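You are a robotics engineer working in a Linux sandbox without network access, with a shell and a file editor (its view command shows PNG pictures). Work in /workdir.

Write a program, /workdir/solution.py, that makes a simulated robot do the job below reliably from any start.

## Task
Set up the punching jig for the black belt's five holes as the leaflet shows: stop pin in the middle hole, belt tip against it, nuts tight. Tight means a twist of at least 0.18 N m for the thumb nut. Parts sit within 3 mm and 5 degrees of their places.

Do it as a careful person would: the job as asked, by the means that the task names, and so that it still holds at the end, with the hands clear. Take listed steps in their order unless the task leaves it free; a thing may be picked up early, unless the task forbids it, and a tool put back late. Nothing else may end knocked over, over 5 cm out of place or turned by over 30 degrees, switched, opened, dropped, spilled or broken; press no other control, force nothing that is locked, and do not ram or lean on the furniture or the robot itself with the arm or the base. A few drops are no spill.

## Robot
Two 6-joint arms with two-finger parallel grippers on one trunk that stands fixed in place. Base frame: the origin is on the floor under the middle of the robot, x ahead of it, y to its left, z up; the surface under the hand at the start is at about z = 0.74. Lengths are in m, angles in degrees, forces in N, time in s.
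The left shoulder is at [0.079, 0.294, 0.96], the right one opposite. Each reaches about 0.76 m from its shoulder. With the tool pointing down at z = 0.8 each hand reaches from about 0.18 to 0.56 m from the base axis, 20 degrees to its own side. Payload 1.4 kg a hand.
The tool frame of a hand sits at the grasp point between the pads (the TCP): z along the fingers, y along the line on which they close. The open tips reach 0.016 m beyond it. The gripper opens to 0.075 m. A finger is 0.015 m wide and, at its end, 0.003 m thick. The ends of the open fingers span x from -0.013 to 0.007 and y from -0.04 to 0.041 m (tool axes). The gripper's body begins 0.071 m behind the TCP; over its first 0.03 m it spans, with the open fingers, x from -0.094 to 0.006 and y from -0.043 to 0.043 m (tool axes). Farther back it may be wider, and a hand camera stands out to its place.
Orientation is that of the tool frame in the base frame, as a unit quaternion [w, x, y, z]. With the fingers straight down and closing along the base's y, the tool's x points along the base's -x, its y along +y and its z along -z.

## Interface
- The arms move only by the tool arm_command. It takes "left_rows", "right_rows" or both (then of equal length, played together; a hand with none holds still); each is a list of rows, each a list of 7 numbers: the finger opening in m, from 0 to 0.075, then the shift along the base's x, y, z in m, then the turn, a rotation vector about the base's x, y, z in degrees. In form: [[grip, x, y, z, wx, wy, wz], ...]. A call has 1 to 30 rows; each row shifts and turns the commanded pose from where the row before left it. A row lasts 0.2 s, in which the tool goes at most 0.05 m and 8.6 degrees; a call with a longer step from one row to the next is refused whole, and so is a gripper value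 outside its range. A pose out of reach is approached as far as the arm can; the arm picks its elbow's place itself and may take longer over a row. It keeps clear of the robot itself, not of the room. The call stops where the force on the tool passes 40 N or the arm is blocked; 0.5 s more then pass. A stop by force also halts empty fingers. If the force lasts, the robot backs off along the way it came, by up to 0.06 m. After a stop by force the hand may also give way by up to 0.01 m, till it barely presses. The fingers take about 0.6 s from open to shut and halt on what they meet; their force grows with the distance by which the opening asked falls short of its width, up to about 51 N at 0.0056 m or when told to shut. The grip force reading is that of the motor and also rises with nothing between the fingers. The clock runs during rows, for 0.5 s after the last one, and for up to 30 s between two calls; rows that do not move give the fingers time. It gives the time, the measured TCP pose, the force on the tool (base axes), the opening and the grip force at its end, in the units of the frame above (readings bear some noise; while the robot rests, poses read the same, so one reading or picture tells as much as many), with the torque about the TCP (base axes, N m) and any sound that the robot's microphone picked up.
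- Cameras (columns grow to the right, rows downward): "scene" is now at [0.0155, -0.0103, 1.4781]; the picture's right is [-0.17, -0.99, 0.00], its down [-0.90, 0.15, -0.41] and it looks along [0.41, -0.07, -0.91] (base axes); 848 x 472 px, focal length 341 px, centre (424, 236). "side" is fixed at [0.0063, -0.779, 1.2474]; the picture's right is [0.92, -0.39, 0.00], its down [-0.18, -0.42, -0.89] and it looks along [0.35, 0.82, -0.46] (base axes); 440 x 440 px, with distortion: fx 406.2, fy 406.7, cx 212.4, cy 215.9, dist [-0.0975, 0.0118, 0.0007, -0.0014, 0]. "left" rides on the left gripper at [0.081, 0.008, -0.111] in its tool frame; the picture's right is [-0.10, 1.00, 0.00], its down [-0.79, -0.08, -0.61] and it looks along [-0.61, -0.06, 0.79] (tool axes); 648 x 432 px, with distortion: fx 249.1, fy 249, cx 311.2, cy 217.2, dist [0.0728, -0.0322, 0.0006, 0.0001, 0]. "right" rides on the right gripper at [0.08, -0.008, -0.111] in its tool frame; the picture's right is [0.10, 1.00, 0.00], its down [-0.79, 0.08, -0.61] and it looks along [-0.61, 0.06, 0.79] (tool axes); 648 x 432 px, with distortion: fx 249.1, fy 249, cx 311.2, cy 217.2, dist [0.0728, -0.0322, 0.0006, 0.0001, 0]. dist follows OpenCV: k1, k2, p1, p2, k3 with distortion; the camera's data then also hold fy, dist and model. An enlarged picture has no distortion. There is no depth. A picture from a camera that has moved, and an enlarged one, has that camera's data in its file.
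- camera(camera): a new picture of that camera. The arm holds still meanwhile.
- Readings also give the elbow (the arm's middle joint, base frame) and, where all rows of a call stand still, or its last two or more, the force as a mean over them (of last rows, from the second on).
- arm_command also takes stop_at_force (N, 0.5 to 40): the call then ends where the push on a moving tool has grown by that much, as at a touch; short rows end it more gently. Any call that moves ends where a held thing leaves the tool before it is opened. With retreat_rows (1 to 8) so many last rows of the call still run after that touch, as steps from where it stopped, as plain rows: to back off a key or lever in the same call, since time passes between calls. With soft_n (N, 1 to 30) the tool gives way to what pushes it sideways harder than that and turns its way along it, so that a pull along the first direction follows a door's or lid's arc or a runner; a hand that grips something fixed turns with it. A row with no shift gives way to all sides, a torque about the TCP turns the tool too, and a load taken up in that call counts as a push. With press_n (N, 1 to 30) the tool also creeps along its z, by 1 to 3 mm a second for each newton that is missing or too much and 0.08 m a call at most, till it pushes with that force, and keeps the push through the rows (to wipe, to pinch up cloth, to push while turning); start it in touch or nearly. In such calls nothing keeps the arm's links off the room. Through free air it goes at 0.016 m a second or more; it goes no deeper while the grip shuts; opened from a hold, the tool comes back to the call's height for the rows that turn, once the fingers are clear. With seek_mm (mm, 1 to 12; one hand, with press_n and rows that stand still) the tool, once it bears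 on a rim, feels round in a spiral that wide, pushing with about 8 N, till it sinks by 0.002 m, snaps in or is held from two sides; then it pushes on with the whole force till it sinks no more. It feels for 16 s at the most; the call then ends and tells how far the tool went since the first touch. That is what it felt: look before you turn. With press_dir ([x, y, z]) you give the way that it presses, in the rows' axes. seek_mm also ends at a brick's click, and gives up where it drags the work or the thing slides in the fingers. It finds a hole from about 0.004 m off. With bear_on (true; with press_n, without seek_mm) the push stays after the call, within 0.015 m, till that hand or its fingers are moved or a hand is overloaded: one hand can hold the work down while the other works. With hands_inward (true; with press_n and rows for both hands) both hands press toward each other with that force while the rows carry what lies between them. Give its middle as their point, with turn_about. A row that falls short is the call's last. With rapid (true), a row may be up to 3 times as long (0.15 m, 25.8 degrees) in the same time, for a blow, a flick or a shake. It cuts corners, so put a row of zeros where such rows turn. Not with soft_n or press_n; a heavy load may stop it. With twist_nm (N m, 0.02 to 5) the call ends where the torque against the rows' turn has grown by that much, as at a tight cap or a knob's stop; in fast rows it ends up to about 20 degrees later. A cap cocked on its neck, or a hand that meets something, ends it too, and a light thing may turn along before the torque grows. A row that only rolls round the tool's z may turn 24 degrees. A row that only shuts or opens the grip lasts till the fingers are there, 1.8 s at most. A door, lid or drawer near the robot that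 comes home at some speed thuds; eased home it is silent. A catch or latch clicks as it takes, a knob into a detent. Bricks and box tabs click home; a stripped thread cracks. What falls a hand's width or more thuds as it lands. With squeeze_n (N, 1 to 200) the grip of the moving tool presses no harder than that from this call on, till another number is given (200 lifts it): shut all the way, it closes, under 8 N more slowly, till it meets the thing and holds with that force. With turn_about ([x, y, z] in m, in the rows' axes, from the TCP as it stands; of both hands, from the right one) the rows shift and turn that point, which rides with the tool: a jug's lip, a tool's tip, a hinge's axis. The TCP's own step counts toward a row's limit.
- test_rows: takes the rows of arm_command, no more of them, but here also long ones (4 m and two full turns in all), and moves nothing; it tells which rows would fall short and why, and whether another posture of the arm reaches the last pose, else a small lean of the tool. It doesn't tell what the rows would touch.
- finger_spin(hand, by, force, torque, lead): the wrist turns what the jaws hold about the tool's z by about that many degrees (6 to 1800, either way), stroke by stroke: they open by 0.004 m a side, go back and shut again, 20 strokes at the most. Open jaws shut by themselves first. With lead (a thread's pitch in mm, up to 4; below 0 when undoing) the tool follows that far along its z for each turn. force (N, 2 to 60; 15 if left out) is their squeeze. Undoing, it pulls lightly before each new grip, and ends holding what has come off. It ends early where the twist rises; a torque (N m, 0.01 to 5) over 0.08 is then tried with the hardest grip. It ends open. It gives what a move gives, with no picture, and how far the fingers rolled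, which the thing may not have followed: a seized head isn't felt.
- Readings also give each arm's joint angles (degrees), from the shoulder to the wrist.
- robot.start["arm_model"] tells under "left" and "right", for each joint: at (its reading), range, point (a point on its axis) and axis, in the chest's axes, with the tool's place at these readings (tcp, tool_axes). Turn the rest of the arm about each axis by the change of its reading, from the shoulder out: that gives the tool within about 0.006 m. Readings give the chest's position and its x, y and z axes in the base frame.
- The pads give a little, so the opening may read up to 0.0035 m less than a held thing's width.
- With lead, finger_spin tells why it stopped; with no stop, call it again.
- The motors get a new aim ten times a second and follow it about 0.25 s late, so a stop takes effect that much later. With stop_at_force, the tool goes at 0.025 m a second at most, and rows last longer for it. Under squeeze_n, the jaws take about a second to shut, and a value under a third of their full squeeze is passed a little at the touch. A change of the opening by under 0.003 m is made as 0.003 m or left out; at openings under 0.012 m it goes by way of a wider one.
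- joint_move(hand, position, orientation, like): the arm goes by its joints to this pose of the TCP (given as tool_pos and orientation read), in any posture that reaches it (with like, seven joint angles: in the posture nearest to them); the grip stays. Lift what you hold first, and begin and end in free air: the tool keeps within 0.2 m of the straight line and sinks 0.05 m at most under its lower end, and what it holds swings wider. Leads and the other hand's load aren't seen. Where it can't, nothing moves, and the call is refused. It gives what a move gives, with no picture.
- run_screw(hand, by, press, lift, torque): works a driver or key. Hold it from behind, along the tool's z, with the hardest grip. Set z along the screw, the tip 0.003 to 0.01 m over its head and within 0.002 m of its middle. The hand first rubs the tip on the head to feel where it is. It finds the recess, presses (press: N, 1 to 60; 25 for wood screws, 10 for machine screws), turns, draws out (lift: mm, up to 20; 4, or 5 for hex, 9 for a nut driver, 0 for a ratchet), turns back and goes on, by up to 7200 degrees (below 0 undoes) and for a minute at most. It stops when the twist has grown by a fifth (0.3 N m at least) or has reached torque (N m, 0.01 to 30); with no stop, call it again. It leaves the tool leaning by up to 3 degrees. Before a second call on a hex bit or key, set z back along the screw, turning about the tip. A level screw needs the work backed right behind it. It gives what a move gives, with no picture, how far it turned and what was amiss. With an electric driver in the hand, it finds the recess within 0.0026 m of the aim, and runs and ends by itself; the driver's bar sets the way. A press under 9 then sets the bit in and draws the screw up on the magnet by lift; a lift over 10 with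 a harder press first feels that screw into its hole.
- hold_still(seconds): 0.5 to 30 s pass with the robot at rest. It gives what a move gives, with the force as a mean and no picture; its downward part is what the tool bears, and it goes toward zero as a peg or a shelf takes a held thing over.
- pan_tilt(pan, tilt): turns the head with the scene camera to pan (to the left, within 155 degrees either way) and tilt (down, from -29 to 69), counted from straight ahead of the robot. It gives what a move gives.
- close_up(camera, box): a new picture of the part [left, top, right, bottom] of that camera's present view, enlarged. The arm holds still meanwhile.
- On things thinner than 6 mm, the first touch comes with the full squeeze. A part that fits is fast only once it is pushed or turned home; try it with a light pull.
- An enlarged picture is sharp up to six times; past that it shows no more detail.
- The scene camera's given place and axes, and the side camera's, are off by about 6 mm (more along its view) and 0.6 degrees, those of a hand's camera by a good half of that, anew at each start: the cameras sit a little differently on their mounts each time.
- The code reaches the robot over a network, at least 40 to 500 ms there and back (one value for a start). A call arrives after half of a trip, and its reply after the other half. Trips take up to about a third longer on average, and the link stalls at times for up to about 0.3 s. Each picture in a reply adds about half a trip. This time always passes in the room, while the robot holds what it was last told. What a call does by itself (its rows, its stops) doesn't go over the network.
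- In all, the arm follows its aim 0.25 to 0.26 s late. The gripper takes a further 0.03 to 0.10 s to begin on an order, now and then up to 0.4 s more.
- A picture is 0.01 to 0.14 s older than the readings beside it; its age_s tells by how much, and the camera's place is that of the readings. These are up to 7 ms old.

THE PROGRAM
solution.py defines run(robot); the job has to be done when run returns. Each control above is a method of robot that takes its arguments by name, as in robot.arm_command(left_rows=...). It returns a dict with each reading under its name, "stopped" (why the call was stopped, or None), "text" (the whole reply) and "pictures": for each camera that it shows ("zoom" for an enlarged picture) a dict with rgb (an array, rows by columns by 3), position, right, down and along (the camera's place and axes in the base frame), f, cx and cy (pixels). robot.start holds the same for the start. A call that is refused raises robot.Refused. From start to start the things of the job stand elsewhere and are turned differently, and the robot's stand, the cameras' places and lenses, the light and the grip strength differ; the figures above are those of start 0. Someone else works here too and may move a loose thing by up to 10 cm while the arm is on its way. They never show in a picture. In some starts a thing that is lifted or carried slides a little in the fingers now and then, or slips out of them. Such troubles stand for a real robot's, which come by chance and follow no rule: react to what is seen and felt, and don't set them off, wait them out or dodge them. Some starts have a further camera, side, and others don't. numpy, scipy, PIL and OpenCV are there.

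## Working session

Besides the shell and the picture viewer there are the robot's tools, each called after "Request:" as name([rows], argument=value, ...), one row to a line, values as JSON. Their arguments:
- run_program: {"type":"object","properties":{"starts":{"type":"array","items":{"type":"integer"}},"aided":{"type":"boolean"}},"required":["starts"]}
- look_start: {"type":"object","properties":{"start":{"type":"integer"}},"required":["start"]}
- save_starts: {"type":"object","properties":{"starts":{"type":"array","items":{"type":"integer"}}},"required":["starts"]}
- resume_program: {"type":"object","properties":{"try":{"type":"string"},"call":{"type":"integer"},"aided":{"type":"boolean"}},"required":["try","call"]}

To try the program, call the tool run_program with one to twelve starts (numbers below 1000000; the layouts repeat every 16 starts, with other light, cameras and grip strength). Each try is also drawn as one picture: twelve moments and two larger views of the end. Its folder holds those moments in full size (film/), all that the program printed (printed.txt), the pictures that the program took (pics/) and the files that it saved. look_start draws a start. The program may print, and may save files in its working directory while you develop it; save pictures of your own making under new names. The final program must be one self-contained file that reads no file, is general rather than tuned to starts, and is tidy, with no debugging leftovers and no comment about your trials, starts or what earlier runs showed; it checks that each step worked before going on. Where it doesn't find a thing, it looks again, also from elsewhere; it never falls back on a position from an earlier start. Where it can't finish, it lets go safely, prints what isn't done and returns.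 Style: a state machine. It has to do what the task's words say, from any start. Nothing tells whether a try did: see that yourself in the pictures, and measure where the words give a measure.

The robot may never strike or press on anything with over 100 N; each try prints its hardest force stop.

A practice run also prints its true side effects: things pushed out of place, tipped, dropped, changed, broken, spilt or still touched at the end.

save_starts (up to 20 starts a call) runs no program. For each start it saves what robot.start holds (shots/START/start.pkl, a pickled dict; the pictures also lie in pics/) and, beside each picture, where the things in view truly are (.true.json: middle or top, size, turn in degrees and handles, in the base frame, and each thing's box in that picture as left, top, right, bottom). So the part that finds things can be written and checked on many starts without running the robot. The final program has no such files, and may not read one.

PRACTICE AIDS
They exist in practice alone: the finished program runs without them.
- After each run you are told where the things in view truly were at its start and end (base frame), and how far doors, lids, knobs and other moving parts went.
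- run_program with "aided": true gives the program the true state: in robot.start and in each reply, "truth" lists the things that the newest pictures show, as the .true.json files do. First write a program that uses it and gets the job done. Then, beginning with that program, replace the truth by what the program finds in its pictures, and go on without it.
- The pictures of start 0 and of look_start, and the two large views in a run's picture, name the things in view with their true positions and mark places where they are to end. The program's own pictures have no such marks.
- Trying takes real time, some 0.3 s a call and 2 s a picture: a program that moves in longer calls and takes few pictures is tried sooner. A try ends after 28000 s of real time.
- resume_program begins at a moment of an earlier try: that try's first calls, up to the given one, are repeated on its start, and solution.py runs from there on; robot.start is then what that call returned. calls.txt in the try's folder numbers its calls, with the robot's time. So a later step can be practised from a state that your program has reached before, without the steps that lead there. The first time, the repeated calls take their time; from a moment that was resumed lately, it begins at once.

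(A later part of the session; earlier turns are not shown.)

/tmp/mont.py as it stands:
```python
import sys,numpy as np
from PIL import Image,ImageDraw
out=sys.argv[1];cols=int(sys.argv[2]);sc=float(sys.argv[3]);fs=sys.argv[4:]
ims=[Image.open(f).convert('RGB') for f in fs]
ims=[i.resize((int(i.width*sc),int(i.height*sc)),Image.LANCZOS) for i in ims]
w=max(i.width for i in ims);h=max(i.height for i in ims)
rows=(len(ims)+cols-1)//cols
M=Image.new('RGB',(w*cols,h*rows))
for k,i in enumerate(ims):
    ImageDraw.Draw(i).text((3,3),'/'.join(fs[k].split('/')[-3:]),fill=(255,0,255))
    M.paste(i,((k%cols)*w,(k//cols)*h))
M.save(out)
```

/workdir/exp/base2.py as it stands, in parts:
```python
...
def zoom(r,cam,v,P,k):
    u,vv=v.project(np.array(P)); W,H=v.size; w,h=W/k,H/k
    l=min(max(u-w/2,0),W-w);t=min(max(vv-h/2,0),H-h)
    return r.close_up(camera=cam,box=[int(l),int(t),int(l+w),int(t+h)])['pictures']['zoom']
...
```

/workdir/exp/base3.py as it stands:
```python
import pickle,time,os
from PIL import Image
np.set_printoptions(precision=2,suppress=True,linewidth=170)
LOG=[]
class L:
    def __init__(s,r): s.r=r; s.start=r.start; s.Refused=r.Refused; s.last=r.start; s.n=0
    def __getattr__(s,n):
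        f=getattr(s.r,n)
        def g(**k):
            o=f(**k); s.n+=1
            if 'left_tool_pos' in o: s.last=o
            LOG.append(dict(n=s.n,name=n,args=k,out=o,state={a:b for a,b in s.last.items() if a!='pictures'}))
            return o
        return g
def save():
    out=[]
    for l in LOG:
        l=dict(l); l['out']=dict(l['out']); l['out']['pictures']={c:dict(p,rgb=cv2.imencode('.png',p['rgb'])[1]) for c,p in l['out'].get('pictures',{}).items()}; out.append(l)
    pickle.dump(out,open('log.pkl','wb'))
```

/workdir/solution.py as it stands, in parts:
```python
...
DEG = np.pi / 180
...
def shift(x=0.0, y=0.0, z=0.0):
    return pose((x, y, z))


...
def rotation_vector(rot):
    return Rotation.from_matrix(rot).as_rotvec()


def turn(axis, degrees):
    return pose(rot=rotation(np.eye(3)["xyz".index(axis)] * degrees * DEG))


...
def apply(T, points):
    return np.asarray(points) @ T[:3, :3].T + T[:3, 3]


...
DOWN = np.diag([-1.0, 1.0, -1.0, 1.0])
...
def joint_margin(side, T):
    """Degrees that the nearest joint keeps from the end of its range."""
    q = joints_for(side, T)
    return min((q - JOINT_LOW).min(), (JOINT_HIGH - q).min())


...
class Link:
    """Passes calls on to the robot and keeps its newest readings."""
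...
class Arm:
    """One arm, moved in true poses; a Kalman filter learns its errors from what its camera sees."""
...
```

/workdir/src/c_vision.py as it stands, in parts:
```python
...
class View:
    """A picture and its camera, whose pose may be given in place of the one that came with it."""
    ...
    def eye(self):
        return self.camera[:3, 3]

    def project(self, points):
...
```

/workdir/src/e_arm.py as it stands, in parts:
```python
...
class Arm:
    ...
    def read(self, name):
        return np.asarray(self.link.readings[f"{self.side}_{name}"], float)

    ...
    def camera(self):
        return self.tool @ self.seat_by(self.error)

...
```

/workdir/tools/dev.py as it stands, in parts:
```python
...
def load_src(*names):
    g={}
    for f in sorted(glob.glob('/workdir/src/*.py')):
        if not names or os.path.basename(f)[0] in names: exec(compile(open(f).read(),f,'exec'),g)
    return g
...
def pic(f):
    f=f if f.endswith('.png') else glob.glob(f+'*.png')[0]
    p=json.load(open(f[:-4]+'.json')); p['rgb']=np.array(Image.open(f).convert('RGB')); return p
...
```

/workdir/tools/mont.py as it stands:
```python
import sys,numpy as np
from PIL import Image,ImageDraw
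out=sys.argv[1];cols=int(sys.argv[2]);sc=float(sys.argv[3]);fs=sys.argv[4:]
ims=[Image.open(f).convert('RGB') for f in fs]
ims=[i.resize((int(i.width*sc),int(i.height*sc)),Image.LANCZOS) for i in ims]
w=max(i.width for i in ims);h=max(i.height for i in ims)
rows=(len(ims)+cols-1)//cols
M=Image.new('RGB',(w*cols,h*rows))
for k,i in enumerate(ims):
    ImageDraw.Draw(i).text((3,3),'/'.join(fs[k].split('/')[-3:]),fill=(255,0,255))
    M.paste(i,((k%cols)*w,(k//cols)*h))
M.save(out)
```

Request:
run_program(starts=[0,1,6,7,10,11,13,15])

```text
start 0: the program ran to its end; ended at 12 s after 7 calls; force stops 0; side effects: none; picture: runs/008_start0/film.png
truly, at the start (base frame, m): punching pad middle [0.464, 0.278, 0.745], turned 129.0 degrees; stop pin middle [0.425, -0.262, 0.754], turned 14.0 degrees; pointed belt blank middle [0.243, -0.081, 0.77], turned -108.0 degrees; punch guide middle [0.267, 0.252, 0.754], turned -64.0 degrees; drive punch middle [0.47, -0.233, 0.782], turned -90.0 degrees; drive punch middle [0.47, -0.269, 0.782], turned -90.0 degrees; drive punch middle [0.47, -0.305, 0.782], turned -90.0 degrees; drive punch middle [0.47, -0.341, 0.782], turned -90.0 degrees; drive punch middle [0.47, -0.377, 0.782], turned -90.0 degrees; striking bar middle [0.493, 0.168, 0.749], turned 179.0 degrees; thumb nut middle [0.329, -0.185, 0.747], turned -115.0 degrees; thumb nut middle [0.264, -0.359, 0.747], turned -118.0 degrees; leather washer middle [0.36, 0.433, 0.745], turned -90.0 degrees; leather washer middle [0.285, 0.433, 0.745], turned -90.0 degrees; brass pommel middle [0.435, 0.433, 0.749], turned -90.0 degrees; leather washer middle [0.36, 0.497, 0.745], turned -90.0 degrees
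truly, at the end (base frame, m): punching pad middle [0.464, 0.278, 0.745], turned 129.0 degrees; stop pin middle [0.425, -0.262, 0.754], turned 14.0 degrees; pointed belt blank middle [0.243, -0.081, 0.77], turned -108.0 degrees; punch guide middle [0.267, 0.252, 0.754], turned -64.0 degrees; drive punch middle [0.47, -0.233, 0.782], turned -90.0 degrees; drive punch middle [0.47, -0.269, 0.782], turned -90.0 degrees; drive punch middle [0.47, -0.305, 0.782], turned -90.0 degrees; drive punch middle [0.47, -0.341, 0.782], turned -90.0 degrees; drive punch middle [0.47, -0.377, 0.782], turned -90.0 degrees; striking bar middle [0.493, 0.168, 0.749], turned 179.0 degrees; thumb nut middle [0.329, -0.185, 0.747], turned -115.0 degrees; thumb nut middle [0.264, -0.359, 0.747], turned -118.0 degrees; brass buckle prong middle [0.282, -0.554, 0.751], turned to -0.0 degrees (shut 0.0, open 75.0); leather washer middle [0.285, 0.561, 0.745], turned -90.0 degrees; leather washer middle [0.285, 0.497, 0.745], turned -90.0 degrees; brass buckle middle [0.287, -0.598, 0.744], turned -84.0 degrees
truly, parts that move: brass buckle prong turns from 0 (shut) to 75 (open) degrees: -0 at the start, -0 to -0 on the way, -0 at the end

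start 1: the program ran to its end; ended at 10 s after 7 calls; force stops 0; side effects: none; picture: runs/008_start1/film.png
truly, at the start (base frame, m): punching pad middle [0.584, 0.36, 0.745], turned 162.0 degrees; stop pin middle [0.381, -0.285, 0.748], turned 100.0 degrees; pointed belt blank middle [0.312, -0.048, 0.77], turned -71.0 degrees; punch guide middle [0.291, 0.204, 0.754], turned 70.0 degrees; drive punch middle [0.52, -0.233, 0.782], turned -90.0 degrees; drive punch middle [0.52, -0.269, 0.782], turned -90.0 degrees; drive punch middle [0.52, -0.305, 0.782], turned -90.0 degrees; drive punch middle [0.52, -0.341, 0.782], turned -90.0 degrees; drive punch middle [0.52, -0.377, 0.782], turned -90.0 degrees; striking bar middle [0.508, 0.242, 0.749], turned 180.0 degrees; thumb nut middle [0.348, -0.248, 0.747], turned 101.0 degrees; thumb nut middle [0.284, -0.227, 0.747], turned -111.0 degrees; brass buckle prong middle [0.332, -0.554, 0.751], turned to -0.0 degrees (shut 0.0, open 75.0); brass buckle middle [0.337, -0.598, 0.744], turned -84.0 degrees; belt keeper middle [0.455, -0.57, 0.747], turned -75.0 degrees; leather washer middle [0.335, 0.433, 0.745], turned -90.0 degrees
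truly, at the end (base frame, m): punching pad middle [0.584, 0.36, 0.745], turned 162.0 degrees; stop pin middle [0.381, -0.285, 0.748], turned 100.0 degrees; pointed belt blank middle [0.312, -0.048, 0.77], turned -71.0 degrees; punch guide middle [0.291, 0.204, 0.754], turned 70.0 degrees; drive punch middle [0.52, -0.233, 0.782], turned -90.0 degrees; drive punch middle [0.52, -0.269, 0.782], turned -90.0 degrees; drive punch middle [0.52, -0.305, 0.782], turned -90.0 degrees; drive punch middle [0.52, -0.341, 0.782], turned -90.0 degrees; drive punch middle [0.52, -0.377, 0.782], turned -90.0 degrees; striking bar middle [0.508, 0.242, 0.749], turned 180.0 degrees; thumb nut middle [0.348, -0.248, 0.747], turned 101.0 degrees; thumb nut middle [0.284, -0.227, 0.747], turned -111.0 degrees; brass buckle prong middle [0.332, -0.554, 0.751], turned to -0.0 degrees (shut 0.0, open 75.0); leather washer middle [0.335, 0.561, 0.745], turned -90.0 degrees; leather washer middle [0.335, 0.497, 0.745], turned -90.0 degrees; brass buckle middle [0.337, -0.598, 0.744], turned -84.0 degrees
truly, parts that move: brass buckle prong turns from 0 (shut) to 75 (open) degrees: -0 at the start, -0 to -0 on the way, -0 at the end

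start 6: the program ran to its end; ended at 12 s after 7 calls; force stops 0; side effects: none; picture: runs/008_start6/film.png
truly, at the start (base frame, m): punching pad middle [0.529, 0.256, 0.745], turned 159.0 degrees; stop pin middle [0.539, -0.197, 0.754], turned 135.0 degrees; pointed belt blank middle [0.252, -0.105, 0.77], turned 91.0 degrees; punch guide middle [0.297, 0.203, 0.754], turned 122.0 degrees; drive punch middle [0.47, -0.283, 0.782], turned -90.0 degrees; drive punch middle [0.47, -0.319, 0.782], turned -90.0 degrees; drive punch middle [0.47, -0.355, 0.782], turned -90.0 degrees; drive punch middle [0.47, -0.391, 0.782], turned -90.0 degrees; drive punch middle [0.47, -0.427, 0.782], turned -90.0 degrees; striking bar middle [0.455, 0.143, 0.749], turned 135.0 degrees; thumb nut middle [0.27, -0.314, 0.747], turned 129.0 degrees; thumb nut middle [0.362, -0.445, 0.747], turned -104.0 degrees; brass buckle prong middle [0.282, -0.604, 0.751], turned to -0.0 degrees (shut 0.0, open 75.0); leather washer middle [0.36, 0.383, 0.745], turned -90.0 degrees; brass buckle middle [0.287, -0.648, 0.744], turned -84.0 degrees; leather washer middle [0.285, 0.383, 0.745], turned -90.0 degrees
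truly, at the end (base frame, m): punching pad middle [0.529, 0.256, 0.745], turned 159.0 degrees; stop pin middle [0.539, -0.197, 0.754], turned 135.0 degrees; pointed belt blank middle [0.252, -0.105, 0.77], turned 91.0 degrees; punch guide middle [0.297, 0.203, 0.754], turned 122.0 degrees; drive punch middle [0.47, -0.283, 0.782], turned -90.0 degrees; drive punch middle [0.47, -0.319, 0.782], turned -90.0 degrees; drive punch middle [0.47, -0.355, 0.782], turned -90.0 degrees; drive punch middle [0.47, -0.391, 0.782], turned -90.0 degrees; drive punch middle [0.47, -0.427, 0.782], turned -90.0 degrees; striking bar middle [0.455, 0.143, 0.749], turned 135.0 degrees; thumb nut middle [0.27, -0.314, 0.747], turned 129.0 degrees; thumb nut middle [0.362, -0.445, 0.747], turned -104.0 degrees; brass buckle prong middle [0.282, -0.604, 0.751], turned to -0.0 degrees (shut 0.0, open 75.0); leather washer middle [0.285, 0.575, 0.745], turned -90.0 degrees; leather washer middle [0.285, 0.511, 0.745], turned -90.0 degrees; brass buckle middle [0.287, -0.648, 0.744], turned -84.0 degrees
truly, parts that move: brass buckle prong turns from 0 (shut) to 75 (open) degrees: -0 at the start, -0 to -0 on the way, -0 at the end

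start 7: the program ran to its end; ended at 9 s after 7 calls; force stops 0; side effects: none; picture: runs/008_start7/film.png
truly, at the start (base frame, m): punching pad middle [0.466, 0.227, 0.745], turned 22.0 degrees; stop pin middle [0.377, -0.163, 0.748], turned -177.0 degrees; pointed belt blank middle [0.25, 0.007, 0.77], turned -95.0 degrees; punch guide middle [0.259, 0.293, 0.754], turned -72.0 degrees; drive punch middle [0.47, -0.183, 0.782], turned -90.0 degrees; drive punch middle [0.47, -0.219, 0.782], turned -90.0 degrees; drive punch middle [0.47, -0.255, 0.782], turned -90.0 degrees; drive punch middle [0.47, -0.291, 0.782], turned -90.0 degrees; drive punch middle [0.47, -0.327, 0.782], turned -90.0 degrees; striking bar middle [0.52, 0.388, 0.749], turned 40.0 degrees; thumb nut middle [0.293, -0.182, 0.747], turned 180.0 degrees; thumb nut middle [0.356, -0.314, 0.747], turned -175.0 degrees; brass buckle prong middle [0.282, -0.504, 0.751], turned to -0.0 degrees (shut 0.0, open 75.0); brass buckle middle [0.287, -0.548, 0.744], turned -84.0 degrees; belt keeper middle [0.405, -0.52, 0.747], turned -75.0 degrees; leather washer middle [0.285, 0.483, 0.745], turned -90.0 degrees
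truly, at the end (base frame, m): punching pad middle [0.466, 0.227, 0.745], turned 22.0 degrees; stop pin middle [0.377, -0.163, 0.748], turned -177.0 degrees; pointed belt blank middle [0.25, 0.007, 0.77], turned -95.0 degrees; punch guide middle [0.259, 0.293, 0.754], turned -72.0 degrees; drive punch middle [0.47, -0.183, 0.782], turned -90.0 degrees; drive punch middle [0.47, -0.219, 0.782], turned -90.0 degrees; drive punch middle [0.47, -0.255, 0.782], turned -90.0 degrees; drive punch middle [0.47, -0.291, 0.782], turned -90.0 degrees; drive punch middle [0.47, -0.327, 0.782], turned -90.0 degrees; striking bar middle [0.52, 0.388, 0.749], turned 40.0 degrees; thumb nut middle [0.293, -0.182, 0.747], turned 180.0 degrees; thumb nut middle [0.356, -0.314, 0.747], turned -175.0 degrees; brass buckle prong middle [0.282, -0.504, 0.751], turned to -0.0 degrees (shut 0.0, open 75.0); brass buckle middle [0.287, -0.548, 0.744], turned -84.0 degrees; leather washer middle [0.285, 0.547, 0.745], turned -90.0 degrees; leather washer middle [0.285, 0.611, 0.745], turned -90.0 degrees
truly, parts that move: brass buckle prong turns from 0 (shut) to 75 (open) degrees: -0 at the start, -0 to -0 on the way, -0 at the end

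start 10: the program ran to its end; ended at 11 s after 7 calls; force stops 0; side effects: none; picture: runs/008_start10/film.png
truly, at the start (base frame, m): punching pad middle [0.456, 0.126, 0.745], turned -142.0 degrees; stop pin middle [0.368, -0.416, 0.754], turned -1.0 degrees; pointed belt blank middle [0.581, -0.47, 0.77], turned 131.0 degrees; punch guide middle [0.251, -0.057, 0.754], turned -100.0 degrees; drive punch middle [0.47, -0.333, 0.782], turned -90.0 degrees; drive punch middle [0.47, -0.369, 0.782], turned -90.0 degrees; drive punch middle [0.47, -0.405, 0.782], turned -90.0 degrees; drive punch middle [0.47, -0.441, 0.782], turned -90.0 degrees; drive punch middle [0.47, -0.477, 0.782], turned -90.0 degrees; striking bar middle [0.484, 0.231, 0.749], turned -151.0 degrees; thumb nut middle [0.188, -0.232, 0.747], turned -122.0 degrees; thumb nut middle [0.374, -0.46, 0.747], turned 106.0 degrees; leather washer middle [0.285, 0.333, 0.745], turned -90.0 degrees; leather washer middle [0.36, 0.333, 0.745], turned -90.0 degrees; brass pommel middle [0.435, 0.333, 0.749], turned -90.0 degrees; leather washer middle [0.285, 0.397, 0.745], turned -90.0 degrees
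truly, at the end (base frame, m): punching pad middle [0.456, 0.126, 0.745], turned -142.0 degrees; stop pin middle [0.368, -0.416, 0.754], turned -1.0 degrees; pointed belt blank middle [0.581, -0.47, 0.77], turned 131.0 degrees; punch guide middle [0.251, -0.057, 0.754], turned -100.0 degrees; drive punch middle [0.47, -0.333, 0.782], turned -90.0 degrees; drive punch middle [0.47, -0.369, 0.782], turned -90.0 degrees; drive punch middle [0.47, -0.405, 0.782], turned -90.0 degrees; drive punch middle [0.47, -0.441, 0.782], turned -90.0 degrees; drive punch middle [0.47, -0.477, 0.782], turned -90.0 degrees; striking bar middle [0.484, 0.231, 0.749], turned -151.0 degrees; thumb nut middle [0.188, -0.232, 0.747], turned -122.0 degrees; thumb nut middle [0.374, -0.46, 0.747], turned 106.0 degrees; leather washer middle [0.285, 0.525, 0.745], turned -90.0 degrees; brass buckle prong middle [0.282, -0.654, 0.751], turned to -0.0 degrees (shut 0.0, open 75.0); leather washer middle [0.285, 0.461, 0.745], turned -90.0 degrees; brass buckle middle [0.287, -0.698, 0.744], turned -84.0 degrees
truly, parts that move: brass buckle prong turns from 0 (shut) to 75 (open) degrees: -0 at the start, -0 to -0 on the way, -0 at the end

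start 11: the program ran to its end; ended at 10 s after 7 calls; force stops 0; side effects: none; picture: runs/008_start11/film.png
truly, at the start (base frame, m): punching pad middle [0.538, 0.075, 0.745], turned -102.0 degrees; stop pin middle [0.469, -0.252, 0.748], turned -89.0 degrees; pointed belt blank middle [0.332, -0.029, 0.77], turned -100.0 degrees; punch guide middle [0.287, 0.197, 0.754], turned 105.0 degrees; drive punch middle [0.52, -0.233, 0.782], turned -90.0 degrees; drive punch middle [0.52, -0.269, 0.782], turned -90.0 degrees; drive punch middle [0.52, -0.305, 0.782], turned -90.0 degrees; drive punch middle [0.52, -0.341, 0.782], turned -90.0 degrees; drive punch middle [0.52, -0.377, 0.782], turned -90.0 degrees; striking bar middle [0.472, 0.266, 0.749], turned 137.0 degrees; thumb nut middle [0.364, -0.252, 0.747], turned -56.0 degrees; thumb nut middle [0.245, -0.249, 0.747], turned 77.0 degrees; brass buckle prong middle [0.332, -0.554, 0.751], turned to -0.0 degrees (shut 0.0, open 75.0); brass buckle middle [0.337, -0.598, 0.744], turned -84.0 degrees; belt keeper middle [0.455, -0.57, 0.747], turned -75.0 degrees; leather washer middle [0.335, 0.433, 0.745], turned -90.0 degrees
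truly, at the end (base frame, m): punching pad middle [0.538, 0.075, 0.745], turned -102.0 degrees; stop pin middle [0.469, -0.252, 0.748], turned -89.0 degrees; pointed belt blank middle [0.332, -0.029, 0.77], turned -100.0 degrees; punch guide middle [0.287, 0.197, 0.754], turned 105.0 degrees; drive punch middle [0.52, -0.233, 0.782], turned -90.0 degrees; drive punch middle [0.52, -0.269, 0.782], turned -90.0 degrees; drive punch middle [0.52, -0.305, 0.782], turned -90.0 degrees; drive punch middle [0.52, -0.341, 0.782], turned -90.0 degrees; drive punch middle [0.52, -0.377, 0.782], turned -90.0 degrees; striking bar middle [0.472, 0.266, 0.749], turned 137.0 degrees; thumb nut middle [0.364, -0.252, 0.747], turned -56.0 degrees; thumb nut middle [0.245, -0.249, 0.747], turned 77.0 degrees; brass buckle prong middle [0.332, -0.554, 0.751], turned to -0.0 degrees (shut 0.0, open 75.0); brass buckle middle [0.337, -0.598, 0.744], turned -84.0 degrees; leather washer middle [0.335, 0.561, 0.745], turned -90.0 degrees; leather washer middle [0.335, 0.497, 0.745], turned -90.0 degrees
truly, parts that move: brass buckle prong turns from 0 (shut) to 75 (open) degrees: -0 at the start, -0 to -0 on the way, -0 at the end

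start 13: the program ran to its end; ended at 9 s after 7 calls; force stops 0; side effects: none; picture: runs/008_start13/film.png
truly, at the start (base frame, m): punching pad middle [0.526, 0.142, 0.745], turned -88.0 degrees; stop pin middle [0.488, -0.391, 0.754], turned 11.0 degrees; pointed belt blank middle [0.317, -0.132, 0.77], turned -106.0 degrees; punch guide middle [0.35, 0.094, 0.754], turned -93.0 degrees; drive punch middle [0.57, -0.333, 0.782], turned -90.0 degrees; drive punch middle [0.57, -0.369, 0.782], turned -90.0 degrees; drive punch middle [0.57, -0.405, 0.782], turned -90.0 degrees; drive punch middle [0.57, -0.441, 0.782], turned -90.0 degrees; drive punch middle [0.57, -0.477, 0.782], turned -90.0 degrees; striking bar middle [0.578, 0.115, 0.749], turned -91.0 degrees; thumb nut middle [0.422, -0.148, 0.747], turned -169.0 degrees; thumb nut middle [0.32, -0.433, 0.747], turned 164.0 degrees; leather washer middle [0.385, 0.333, 0.745], turned -90.0 degrees; leather washer middle [0.46, 0.333, 0.745], turned -90.0 degrees; leather washer middle [0.385, 0.397, 0.745], turned -90.0 degrees; brass buckle prong middle [0.382, -0.654, 0.751], turned to -0.0 degrees (shut 0.0, open 75.0)
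truly, at the end (base frame, m): punching pad middle [0.526, 0.142, 0.745], turned -88.0 degrees; stop pin middle [0.488, -0.391, 0.754], turned 11.0 degrees; pointed belt blank middle [0.317, -0.132, 0.77], turned -106.0 degrees; punch guide middle [0.35, 0.094, 0.754], turned -93.0 degrees; drive punch middle [0.57, -0.333, 0.782], turned -90.0 degrees; drive punch middle [0.57, -0.369, 0.782], turned -90.0 degrees; drive punch middle [0.57, -0.405, 0.782], turned -90.0 degrees; drive punch middle [0.57, -0.441, 0.782], turned -90.0 degrees; drive punch middle [0.57, -0.477, 0.782], turned -90.0 degrees; striking bar middle [0.578, 0.115, 0.749], turned -91.0 degrees; thumb nut middle [0.422, -0.148, 0.747], turned -169.0 degrees; thumb nut middle [0.32, -0.433, 0.747], turned 164.0 degrees; leather washer middle [0.385, 0.525, 0.745], turned -90.0 degrees; leather washer middle [0.385, 0.461, 0.745], turned -90.0 degrees; brass buckle prong middle [0.382, -0.654, 0.751], turned to -0.0 degrees (shut 0.0, open 75.0); leather washer middle [0.385, 0.397, 0.745], turned -90.0 degrees
truly, parts that move: brass buckle prong turns from 0 (shut) to 75 (open) degrees: -0 at the start, -0 to -0 on the way, -0 at the end

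start 15: the program ran to its end; ended at 10 s after 7 calls; force stops 0; side effects: none; picture: runs/008_start15/film.png
truly, at the start (base frame, m): punching pad middle [0.603, 0.074, 0.745], turned -65.0 degrees; stop pin middle [0.429, -0.249, 0.754], turned 14.0 degrees; pointed belt blank middle [0.319, -0.12, 0.77], turned -89.0 degrees; punch guide middle [0.361, 0.178, 0.754], turned -69.0 degrees; drive punch middle [0.57, -0.283, 0.782], turned -90.0 degrees; drive punch middle [0.57, -0.319, 0.782], turned -90.0 degrees; drive punch middle [0.57, -0.355, 0.782], turned -90.0 degrees; drive punch middle [0.57, -0.391, 0.782], turned -90.0 degrees; drive punch middle [0.57, -0.427, 0.782], turned -90.0 degrees; striking bar middle [0.61, 0.291, 0.749], turned 115.0 degrees; thumb nut middle [0.382, -0.189, 0.747], turned 37.0 degrees; thumb nut middle [0.345, -0.346, 0.747], turned 47.0 degrees; brass buckle prong middle [0.382, -0.604, 0.751], turned to -0.0 degrees (shut 0.0, open 75.0); brass buckle middle [0.387, -0.648, 0.744], turned -84.0 degrees; belt keeper middle [0.505, -0.62, 0.747], turned -75.0 degrees; leather washer middle [0.385, 0.383, 0.745], turned -90.0 degrees
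truly, at the end (base frame, m): punching pad middle [0.603, 0.074, 0.745], turned -65.0 degrees; stop pin middle [0.429, -0.249, 0.754], turned 14.0 degrees; pointed belt blank middle [0.319, -0.12, 0.77], turned -89.0 degrees; punch guide middle [0.361, 0.178, 0.754], turned -69.0 degrees; drive punch middle [0.57, -0.283, 0.782], turned -90.0 degrees; drive punch middle [0.57, -0.319, 0.782], turned -90.0 degrees; drive punch middle [0.57, -0.355, 0.782], turned -90.0 degrees; drive punch middle [0.57, -0.391, 0.782], turned -90.0 degrees; drive punch middle [0.57, -0.427, 0.782], turned -90.0 degrees; striking bar middle [0.61, 0.291, 0.749], turned 115.0 degrees; thumb nut middle [0.382, -0.189, 0.747], turned 37.0 degrees; thumb nut middle [0.345, -0.346, 0.747], turned 47.0 degrees; brass buckle prong middle [0.382, -0.604, 0.751], turned to -0.0 degrees (shut 0.0, open 75.0); leather washer middle [0.385, 0.575, 0.745], turned -90.0 degrees; leather washer middle [0.385, 0.511, 0.745], turned -90.0 degrees; brass buckle middle [0.387, -0.648, 0.744], turned -84.0 degrees
truly, parts that move: brass buckle prong turns from 0 (shut) to 75 (open) degrees: -0 at the start, -0 to -0 on the way, -0 at the end
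```

```bash
cd /workdir && python3 tools/mont.py /tmp/m.png 3 0.75 runs/008_start{10,13,15}/pics/*zoom.png; python3 - <<'E'
import json,glob
for f in sorted(glob.glob('/workdir/runs/008_start1[03]/pics/*zoom.json')): print(f[-30:],json.load(open(f))['f'])
E
```

```text
008_start10/pics/007_zoom.json 693.4
008_start10/pics/008_zoom.json 694.7
008_start10/pics/009_zoom.json 693.4
008_start13/pics/006_zoom.json 690.9
008_start13/pics/007_zoom.json 690.9
008_start13/pics/008_zoom.json 692.8
```

View /tmp/m.png

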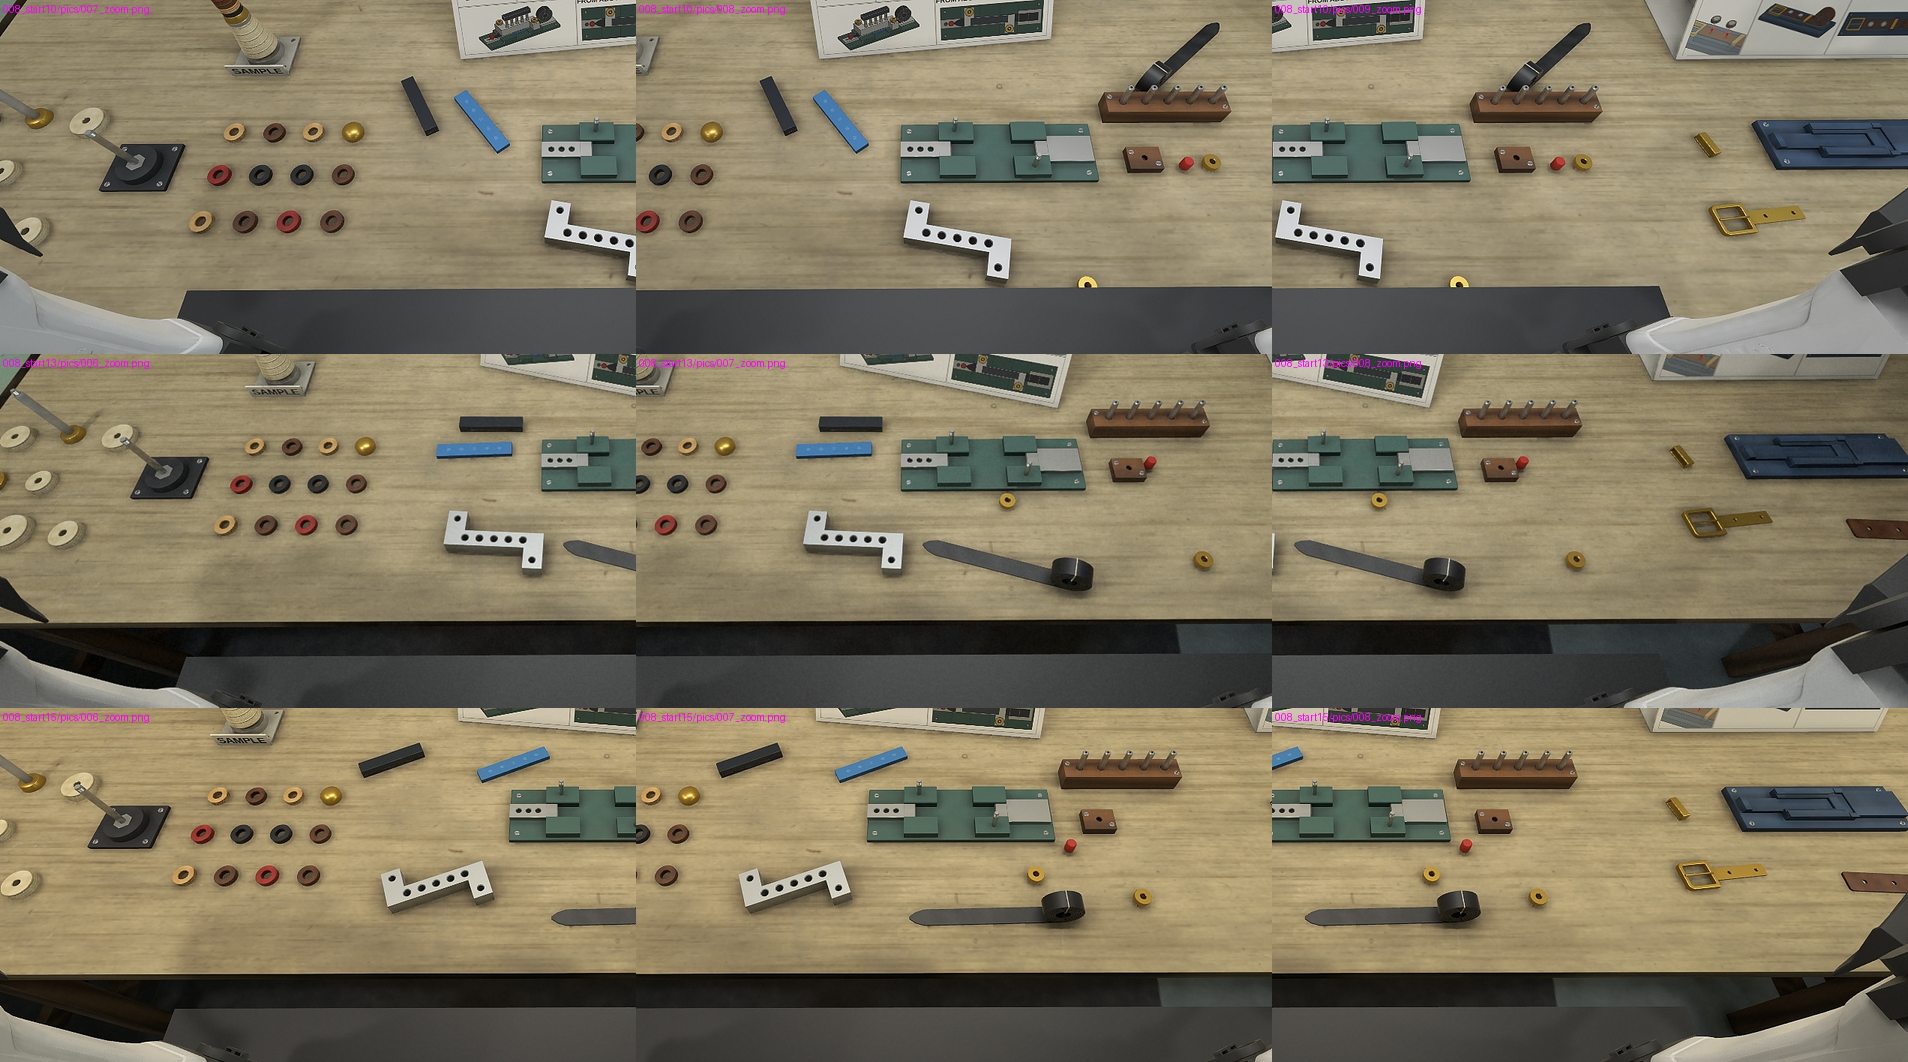

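```bash
cd /workdir && ls runs/008_start*/pics/*side.png; python3 tools/mont.py /tmp/m.png 2 1 runs/008_start10/film/$(ls runs/008_start10/film | tail -1) runs/008_start10/pics/006_scene.png shots/10/pics/000_left.png shots/10/pics/000_right.png; ls runs/008_start10/film runs/008_start10/pics
```

```text
runs/008_start0/pics/000_side.png
runs/008_start1/pics/000_side.png
runs/008_start10/pics/000_side.png
runs/008_start11/pics/000_side.png
runs/008_start13/pics/000_side.png
runs/008_start15/pics/000_side.png
runs/008_start6/pics/000_side.png
runs/008_start7/pics/000_side.png
runs/008_start10/film:
00_0s.png
01_0s.png
02_6s.png
03_6s.png
04_6s.png
05_11s.png
06_11s.png
07_11s.png
08_11s.png
09_11s.png
10_11s.png
11_11s.png

runs/008_start10/pics:
000_left.json
000_left.png
000_right.json
000_right.png
000_scene.json
000_scene.png
000_side.json
000_side.png
006_scene.json
006_scene.png
007_zoom.json
007_zoom.png
008_zoom.json
008_zoom.png
009_zoom.json
009_zoom.png
```

View /tmp/m.png

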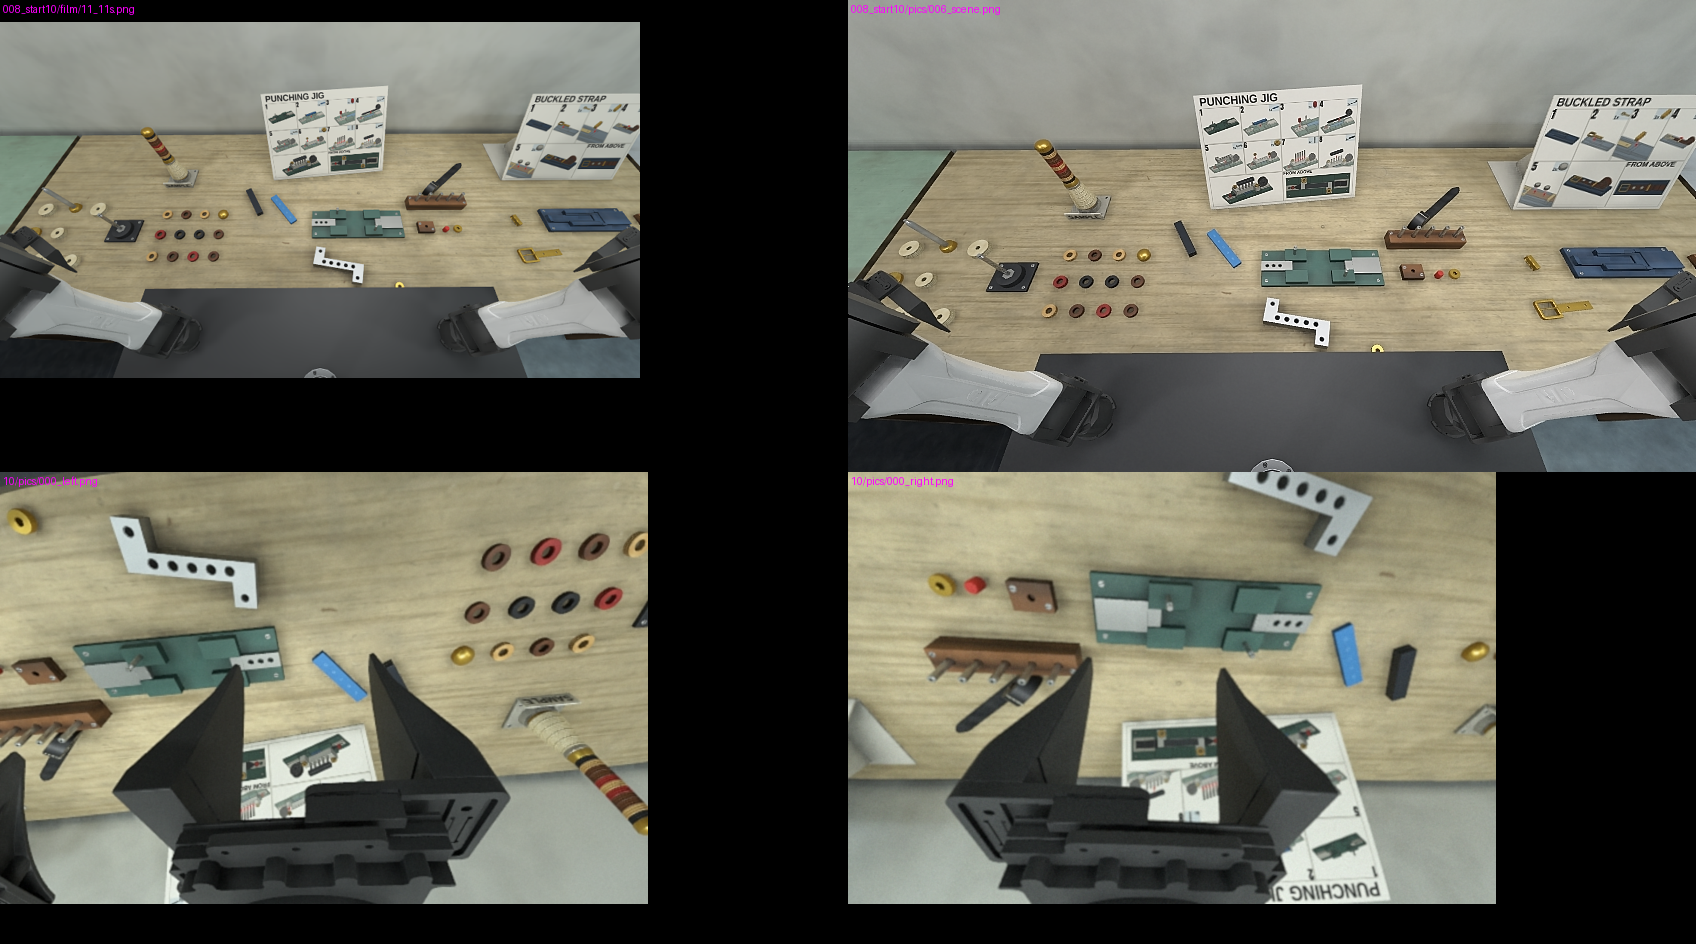

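```bash
cd /workdir && python3 - <<'E'
import sys; sys.path.insert(0,'/workdir/tools')
from dev import *
g=load_src(); globals().update(g)
v=View(pic('runs/008_start10/pics/006_scene')); s=View(pic('runs/008_start10/pics/000_side'))
ims=[]
im=cv2.resize(s.rgb,None,fx=2,fy=2)
for uv in((654,351),(192,354)):
    r=v.camera[:3,:3]@np.r_[(np.array(uv)-v.centre)/v.f,1]
    for z in np.arange(0.76,0.97,0.04):
        p=v.eye+r*(z-v.eye[2])/r[2]; q=s.project(p)*2; print(uv,p.round(3),q.round())
        cv2.circle(im,tuple(q.astype(int)),3,(255,0,0),-1); cv2.putText(im,'%.2f'%z,tuple(q.astype(int)+5),0,0.4,(255,255,0))
Image.fromarray(im).save('/tmp/m.png')
E
```

```text
(654, 351) [ 0.199 -0.502  0.76 ] [319. 630.]
(654, 351) [ 0.189 -0.474  0.8  ] [301. 583.]
(654, 351) [ 0.18  -0.447  0.84 ] [284. 537.]
(654, 351) [ 0.171 -0.419  0.88 ] [267. 491.]
(654, 351) [ 0.161 -0.392  0.92 ] [251. 446.]
(654, 351) [ 0.152 -0.364  0.96 ] [235. 402.]
(192, 354) [0.194 0.501 0.76 ] [216. 378.]
(192, 354) [0.185 0.474 0.8  ] [212. 364.]
(192, 354) [0.176 0.446 0.84 ] [207. 349.]
(192, 354) [0.167 0.418 0.88 ] [201. 333.]
(192, 354) [0.157 0.391 0.92 ] [196. 316.]
(192, 354) [0.148 0.363 0.96 ] [190. 299.]
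```

View /tmp/m.png

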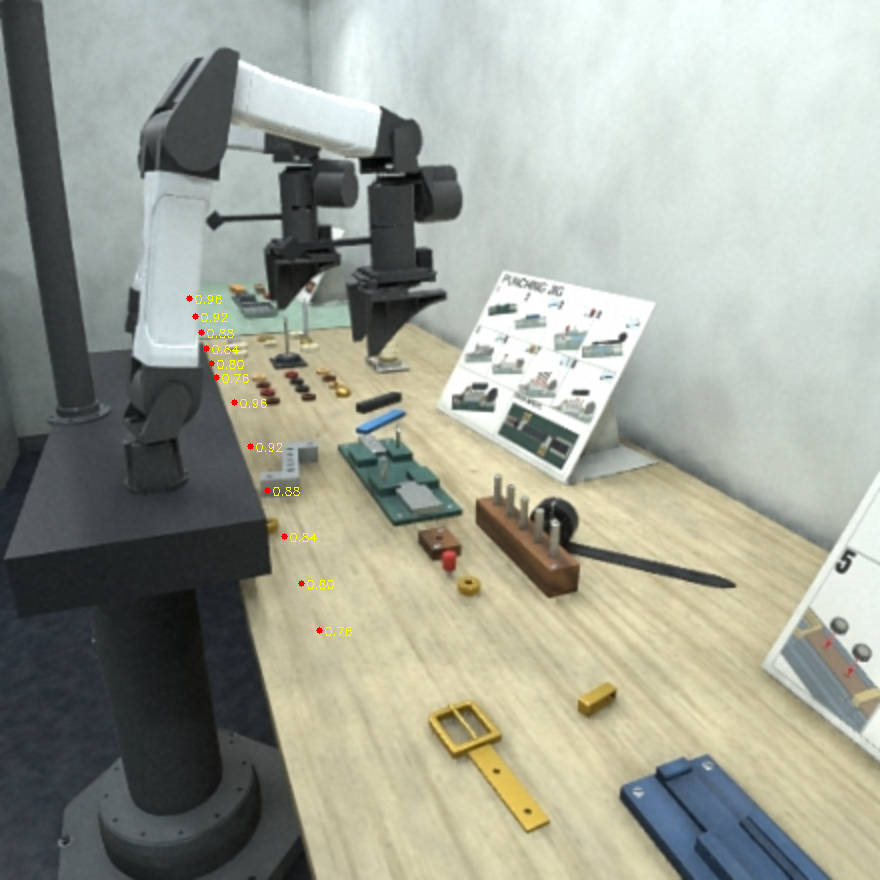

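```bash
cd /workdir && cat > exp/plate.py <<'E'
def run(robot):
    link=Link(L(robot)); a=Arm(link,'right'); R=a.reading; first=True
    for yaw,tilt in((0,0),(0,-30),(45,0),(45,-30),(90,0),(-90,0),(-45,-30),(110,40),(130,40)):
        for z in (0.755,0.79,0.83,0.87,0.91):
            T=shift(0.3,-0.23,z)@turn('z',yaw)@DOWN@turn('y',-tilt)
            if joint_margin('right',T)<0: continue
            rows=[[0.04,*(T[:3,3]-R[:3,3]),*(rotation_vector(T[:3,:3]@R[:3,:3].T)/DEG)]]+[[0.04,-0.007,0,0,0,0,0]]*29
            o=robot.test_rows(right_rows=[[float(v) for v in r] for r in rows])
            ok=[round(0.3-0.007*k,3) for k in range(30) if joint_margin('right',shift(-0.007*k)@T)>-1]
            print(yaw,tilt,z,'camz %.3f'%apply(T,[0.085,0,-0.118])[2],'own',ok[-1],o['text'][:420 if first else 150].replace('\n','|')); first=False
E
cat src/*.py exp/base3.py exp/plate.py > solution.py
```

```text
(no output)
```

Request:
run_program(starts=[10])

```text
start 10: the program ran to its end; ended at 2 s after 40 calls; force stops 0; side effects: none; picture: runs/009_start10/film.png
truly, at the start (base frame, m): punching pad middle [0.456, 0.126, 0.745], turned -142.0 degrees; stop pin middle [0.368, -0.416, 0.754], turned -1.0 degrees; pointed belt blank middle [0.581, -0.47, 0.77], turned 131.0 degrees; punch guide middle [0.251, -0.057, 0.754], turned -100.0 degrees; drive punch middle [0.47, -0.333, 0.782], turned -90.0 degrees; drive punch middle [0.47, -0.369, 0.782], turned -90.0 degrees; drive punch middle [0.47, -0.405, 0.782], turned -90.0 degrees; drive punch middle [0.47, -0.441, 0.782], turned -90.0 degrees; drive punch middle [0.47, -0.477, 0.782], turned -90.0 degrees; striking bar middle [0.484, 0.231, 0.749], turned -151.0 degrees; thumb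 nut middle [0.188, -0.232, 0.747], turned -122.0 degrees; thumb nut middle [0.374, -0.46, 0.747], turned 106.0 degrees; leather washer middle [0.285, 0.333, 0.745], turned -90.0 degrees; leather washer middle [0.36, 0.333, 0.745], turned -90.0 degrees; brass pommel middle [0.435, 0.333, 0.749], turned -90.0 degrees; leather washer middle [0.285, 0.397, 0.745], turned -90.0 degrees
truly, at the end (base frame, m): punching pad middle [0.456, 0.126, 0.745], turned -142.0 degrees; stop pin middle [0.368, -0.416, 0.754], turned -1.0 degrees; pointed belt blank middle [0.581, -0.47, 0.77], turned 131.0 degrees; punch guide middle [0.251, -0.057, 0.754], turned -100.0 degrees; drive punch middle [0.47, -0.333, 0.782], turned -90.0 degrees; drive punch middle [0.47, -0.369, 0.782], turned -90.0 degrees; drive punch middle [0.47, -0.405, 0.782], turned -90.0 degrees; drive punch middle [0.47, -0.441, 0.782], turned -90.0 degrees; drive punch middle [0.47, -0.477, 0.782], turned -90.0 degrees; striking bar middle [0.484, 0.231, 0.749], turned -151.0 degrees; thumb nut middle [0.188, -0.232, 0.747], turned -122.0 degrees; thumb nut middle [0.374, -0.46, 0.747], turned 106.0 degrees; leather washer middle [0.285, 0.333, 0.745], turned -90.0 degrees; leather washer middle [0.36, 0.333, 0.745], turned -90.0 degrees; brass pommel middle [0.435, 0.333, 0.749], turned -90.0 degrees; leather washer middle [0.285, 0.397, 0.745], turned -90.0 degrees
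5, 16, 17, 18, 19, 20, 21, 22, 23, 24, 25, 26, 27, 28, 29, 30 (row 12: the arm would meet the robot's bo
-90 0 0.83 camz 0.948 own 0.174 right hand would fall short: row 14, 15, 16, 17, 18, 19, 20, 21, 22, 23, 24, 25, 26, 27, 28, 29, 30 (row 14: the arm would meet the robot's body; shor
-90 0 0.87 camz 0.988 own 0.153 right hand would fall short: row 16, 17, 18, 19, 20, 21, 22, 23, 24, 25, 26, 27, 28, 29, 30 (row 16: the arm would meet the robot's body; short by 0.0
-90 0 0.91 camz 1.028 own 0.16 right hand would fall short: row 18, 19, 20, 21, 22, 23, 24, 25, 26, 27, 28, 29, 30 (row 18: the arm would meet the robot's body; short by 0.009 m and
-45 -30 0.755 camz 0.900 own 0.111 right hand would fall short: row 17, 18, 19, 20, 21, 22, 23, 24, 25, 26, 27, 28, 29, 30 (row 17: the arm would meet the robot's body; short by 0.006 m
-45 -30 0.79 camz 0.935 own 0.111 right hand would fall short: row 16, 17, 18, 19, 20, 21, 22, 23, 24, 25, 26, 27, 28, 29, 30 (row 16: the arm would meet the robot's body; short by 0.0
-45 -30 0.83 camz 0.975 own 0.097 right hand would fall short: row 16, 17, 18, 19, 20, 21, 22, 23, 24, 25, 26, 27, 28, 29, 30 (row 16: the arm would meet the robot's body; short by 0.0
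-45 -30 0.87 camz 1.015 own 0.097 right hand would fall short: row 16, 17, 18, 19, 20, 21, 22, 23, 24, 25, 26, 27, 28, 29, 30 (row 16: the arm would meet the robot's body; short by 0.0
-45 -30 0.91 camz 1.055 own 0.097 right hand would fall short: row 23, 24, 25, 26, 27, 28, 29, 30 (row 23: the arm would meet the robot's body; short by 0.008 m and 0.0 degrees; no cle
110 40 0.755 camz 0.791 own 0.181 right hand would fall short: row 11, 12, 13, 14, 15, 16, 17, 18, 19, 20, 21, 22, 23, 24, 25, 26, 27, 28, 29, 30 (row 11: the arm would meet the robot'
110 40 0.79 camz 0.826 own 0.174 right hand would fall short: row 13, 14, 15, 16, 17, 18, 19, 20, 21, 22, 23, 24, 25, 26, 27, 28, 29, 30 (row 13: the arm would meet the robot's body; 
110 40 0.83 camz 0.866 own 0.146 right hand would fall short: row 15, 16, 17, 18, 19, 20, 21, 22, 23, 24, 25, 26, 27, 28, 29, 30 (row 15: the arm would meet the robot's body; short by
110 40 0.87 camz 0.906 own 0.111 right hand would fall short: row 16, 17, 18, 19, 20, 21, 22, 23, 24, 25, 26, 27, 28, 29, 30 (row 16: the arm would meet the robot's body; short by 0.0
110 40 0.91 camz 0.946 own 0.118 right hand would fall short: row 20, 21, 22, 23, 24, 25, 26, 27, 28, 29, 30 (row 20: the arm would meet the robot's body; short by 0.008 m and 0.0 deg
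```

```bash
cd /workdir && python3 - <<'E'
import re
t=open('runs/009_start10/printed.txt').read().splitlines()
print(t[0])
for l in t:
    m=re.search(r'row (\d+)',l); w=re.search(r'\(row \d+: ([^;]*)',l)
    print(l.split('right hand')[0], 'lim x=%.3f'%(0.3-0.007*(int(m[1])-2)) if m else None, w and w[1][:40])
E
```

```text
0 0 0.755 camz 0.873 own 0.167 right hand would fall short: row 16, 17, 18, 19, 20, 21, 22, 23, 24, 25, 26, 27, 28, 29, 30 (row 16: the arm would meet the robot's body; short by 0.007 m and 0.0 degrees; no clear posture reaches the last pose from here)
0 0 0.755 camz 0.873 own 0.167  lim x=0.202 the arm would meet the robot's body
0 0 0.79 camz 0.908 own 0.153  lim x=0.181 the arm would meet the robot's body
0 0 0.83 camz 0.948 own 0.111  lim x=0.202 the arm would meet the robot's body
0 0 0.87 camz 0.988 own 0.097  lim x=0.174 the arm would meet the robot's body
0 0 0.91 camz 1.028 own 0.097  lim x=0.132 the arm would meet the robot's body
0 -30 0.755 camz 0.900 own 0.097  lim x=0.146 the arm would meet the robot's body
0 -30 0.79 camz 0.935 own 0.097  lim x=0.167 the arm would meet the robot's body
0 -30 0.83 camz 0.975 own 0.097  lim x=0.181 the arm would meet the robot's body
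0 -30 0.87 camz 1.015 own 0.097  lim x=0.174 the arm would meet the robot's body
0 -30 0.91 camz 1.055 own 0.097  lim x=0.111 the arm would meet the robot's body
45 0 0.755 camz 0.873 own 0.16  lim x=0.216 the arm would meet the robot's body
45 0 0.79 camz 0.908 own 0.139  lim x=0.216 the arm would meet the robot's body
45 0 0.83 camz 0.948 own 0.097  lim x=0.202 the arm would meet the robot's body
45 0 0.87 camz 0.988 own 0.097  lim x=0.202 the arm would meet the robot's body
45 0 0.91 camz 1.028 own 0.097  lim x=0.174 the arm would meet the robot's body
45 -30 0.755 camz 0.900 own 0.097  lim x=0.195 the arm would meet the robot's body
45 -30 0.79 camz 0.935 own 0.097  lim x=0.202 the arm would meet the robot's body
45 -30 0.83 camz 0.975 own 0.097  lim x=0.202 the arm would meet the robot's body
45 -30 0.87 camz 1.015 own 0.097  lim x=0.202 the arm would meet the robot's body
45 -30 0.91 camz 1.055 own 0.097  lim x=0.104 the arm would meet the robot's body
90 0 0.755 camz 0.873 own 0.181  lim x=0.230 the arm would meet the robot's bo
90 0 0.79 camz 0.908 own 0.16  lim x=0.230 the arm would meet the robot's bo
90 0 0.83 camz 0.948 own 0.097  lim x=0.216 the arm would meet the robot's body
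90 0 0.87 camz 0.988 own 0.097  lim x=0.202 the arm would meet the robot's body
90 0 0.91 camz 1.028 own 0.097  lim x=0.146 the arm would meet the robot's body
-90 0 0.755 camz 0.873 own 0.223  lim x=0.230 the arm would meet the robot's bo
-90 0 0.79 camz 0.908 own 0.209  lim x=0.230 the arm would meet the robot's bo
-90 0 0.83 camz 0.948 own 0.174  lim x=0.216 the arm would meet the robot's body
-90 0 0.87 camz 0.988 own 0.153  lim x=0.202 the arm would meet the robot's body
-90 0 0.91 camz 1.028 own 0.16  lim x=0.188 the arm would meet the robot's body
-45 -30 0.755 camz 0.900 own 0.111  lim x=0.195 the arm would meet the robot's body
-45 -30 0.79 camz 0.935 own 0.111  lim x=0.202 the arm would meet the robot's body
-45 -30 0.83 camz 0.975 own 0.097  lim x=0.202 the arm would meet the robot's body
-45 -30 0.87 camz 1.015 own 0.097  lim x=0.202 the arm would meet the robot's body
-45 -30 0.91 camz 1.055 own 0.097  lim x=0.153 the arm would meet the robot's body
110 40 0.755 camz 0.791 own 0.181  lim x=0.237 the arm would meet the robot'
110 40 0.79 camz 0.826 own 0.174  lim x=0.223 the arm would meet the robot's body
110 40 0.83 camz 0.866 own 0.146  lim x=0.209 the arm would meet the robot's body
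110 40 0.87 camz 0.906 own 0.111  lim x=0.202 the arm would meet the robot's body
110 40 0.91 camz 0.946 own 0.118  lim x=0.174 the arm would meet the robot's body
```

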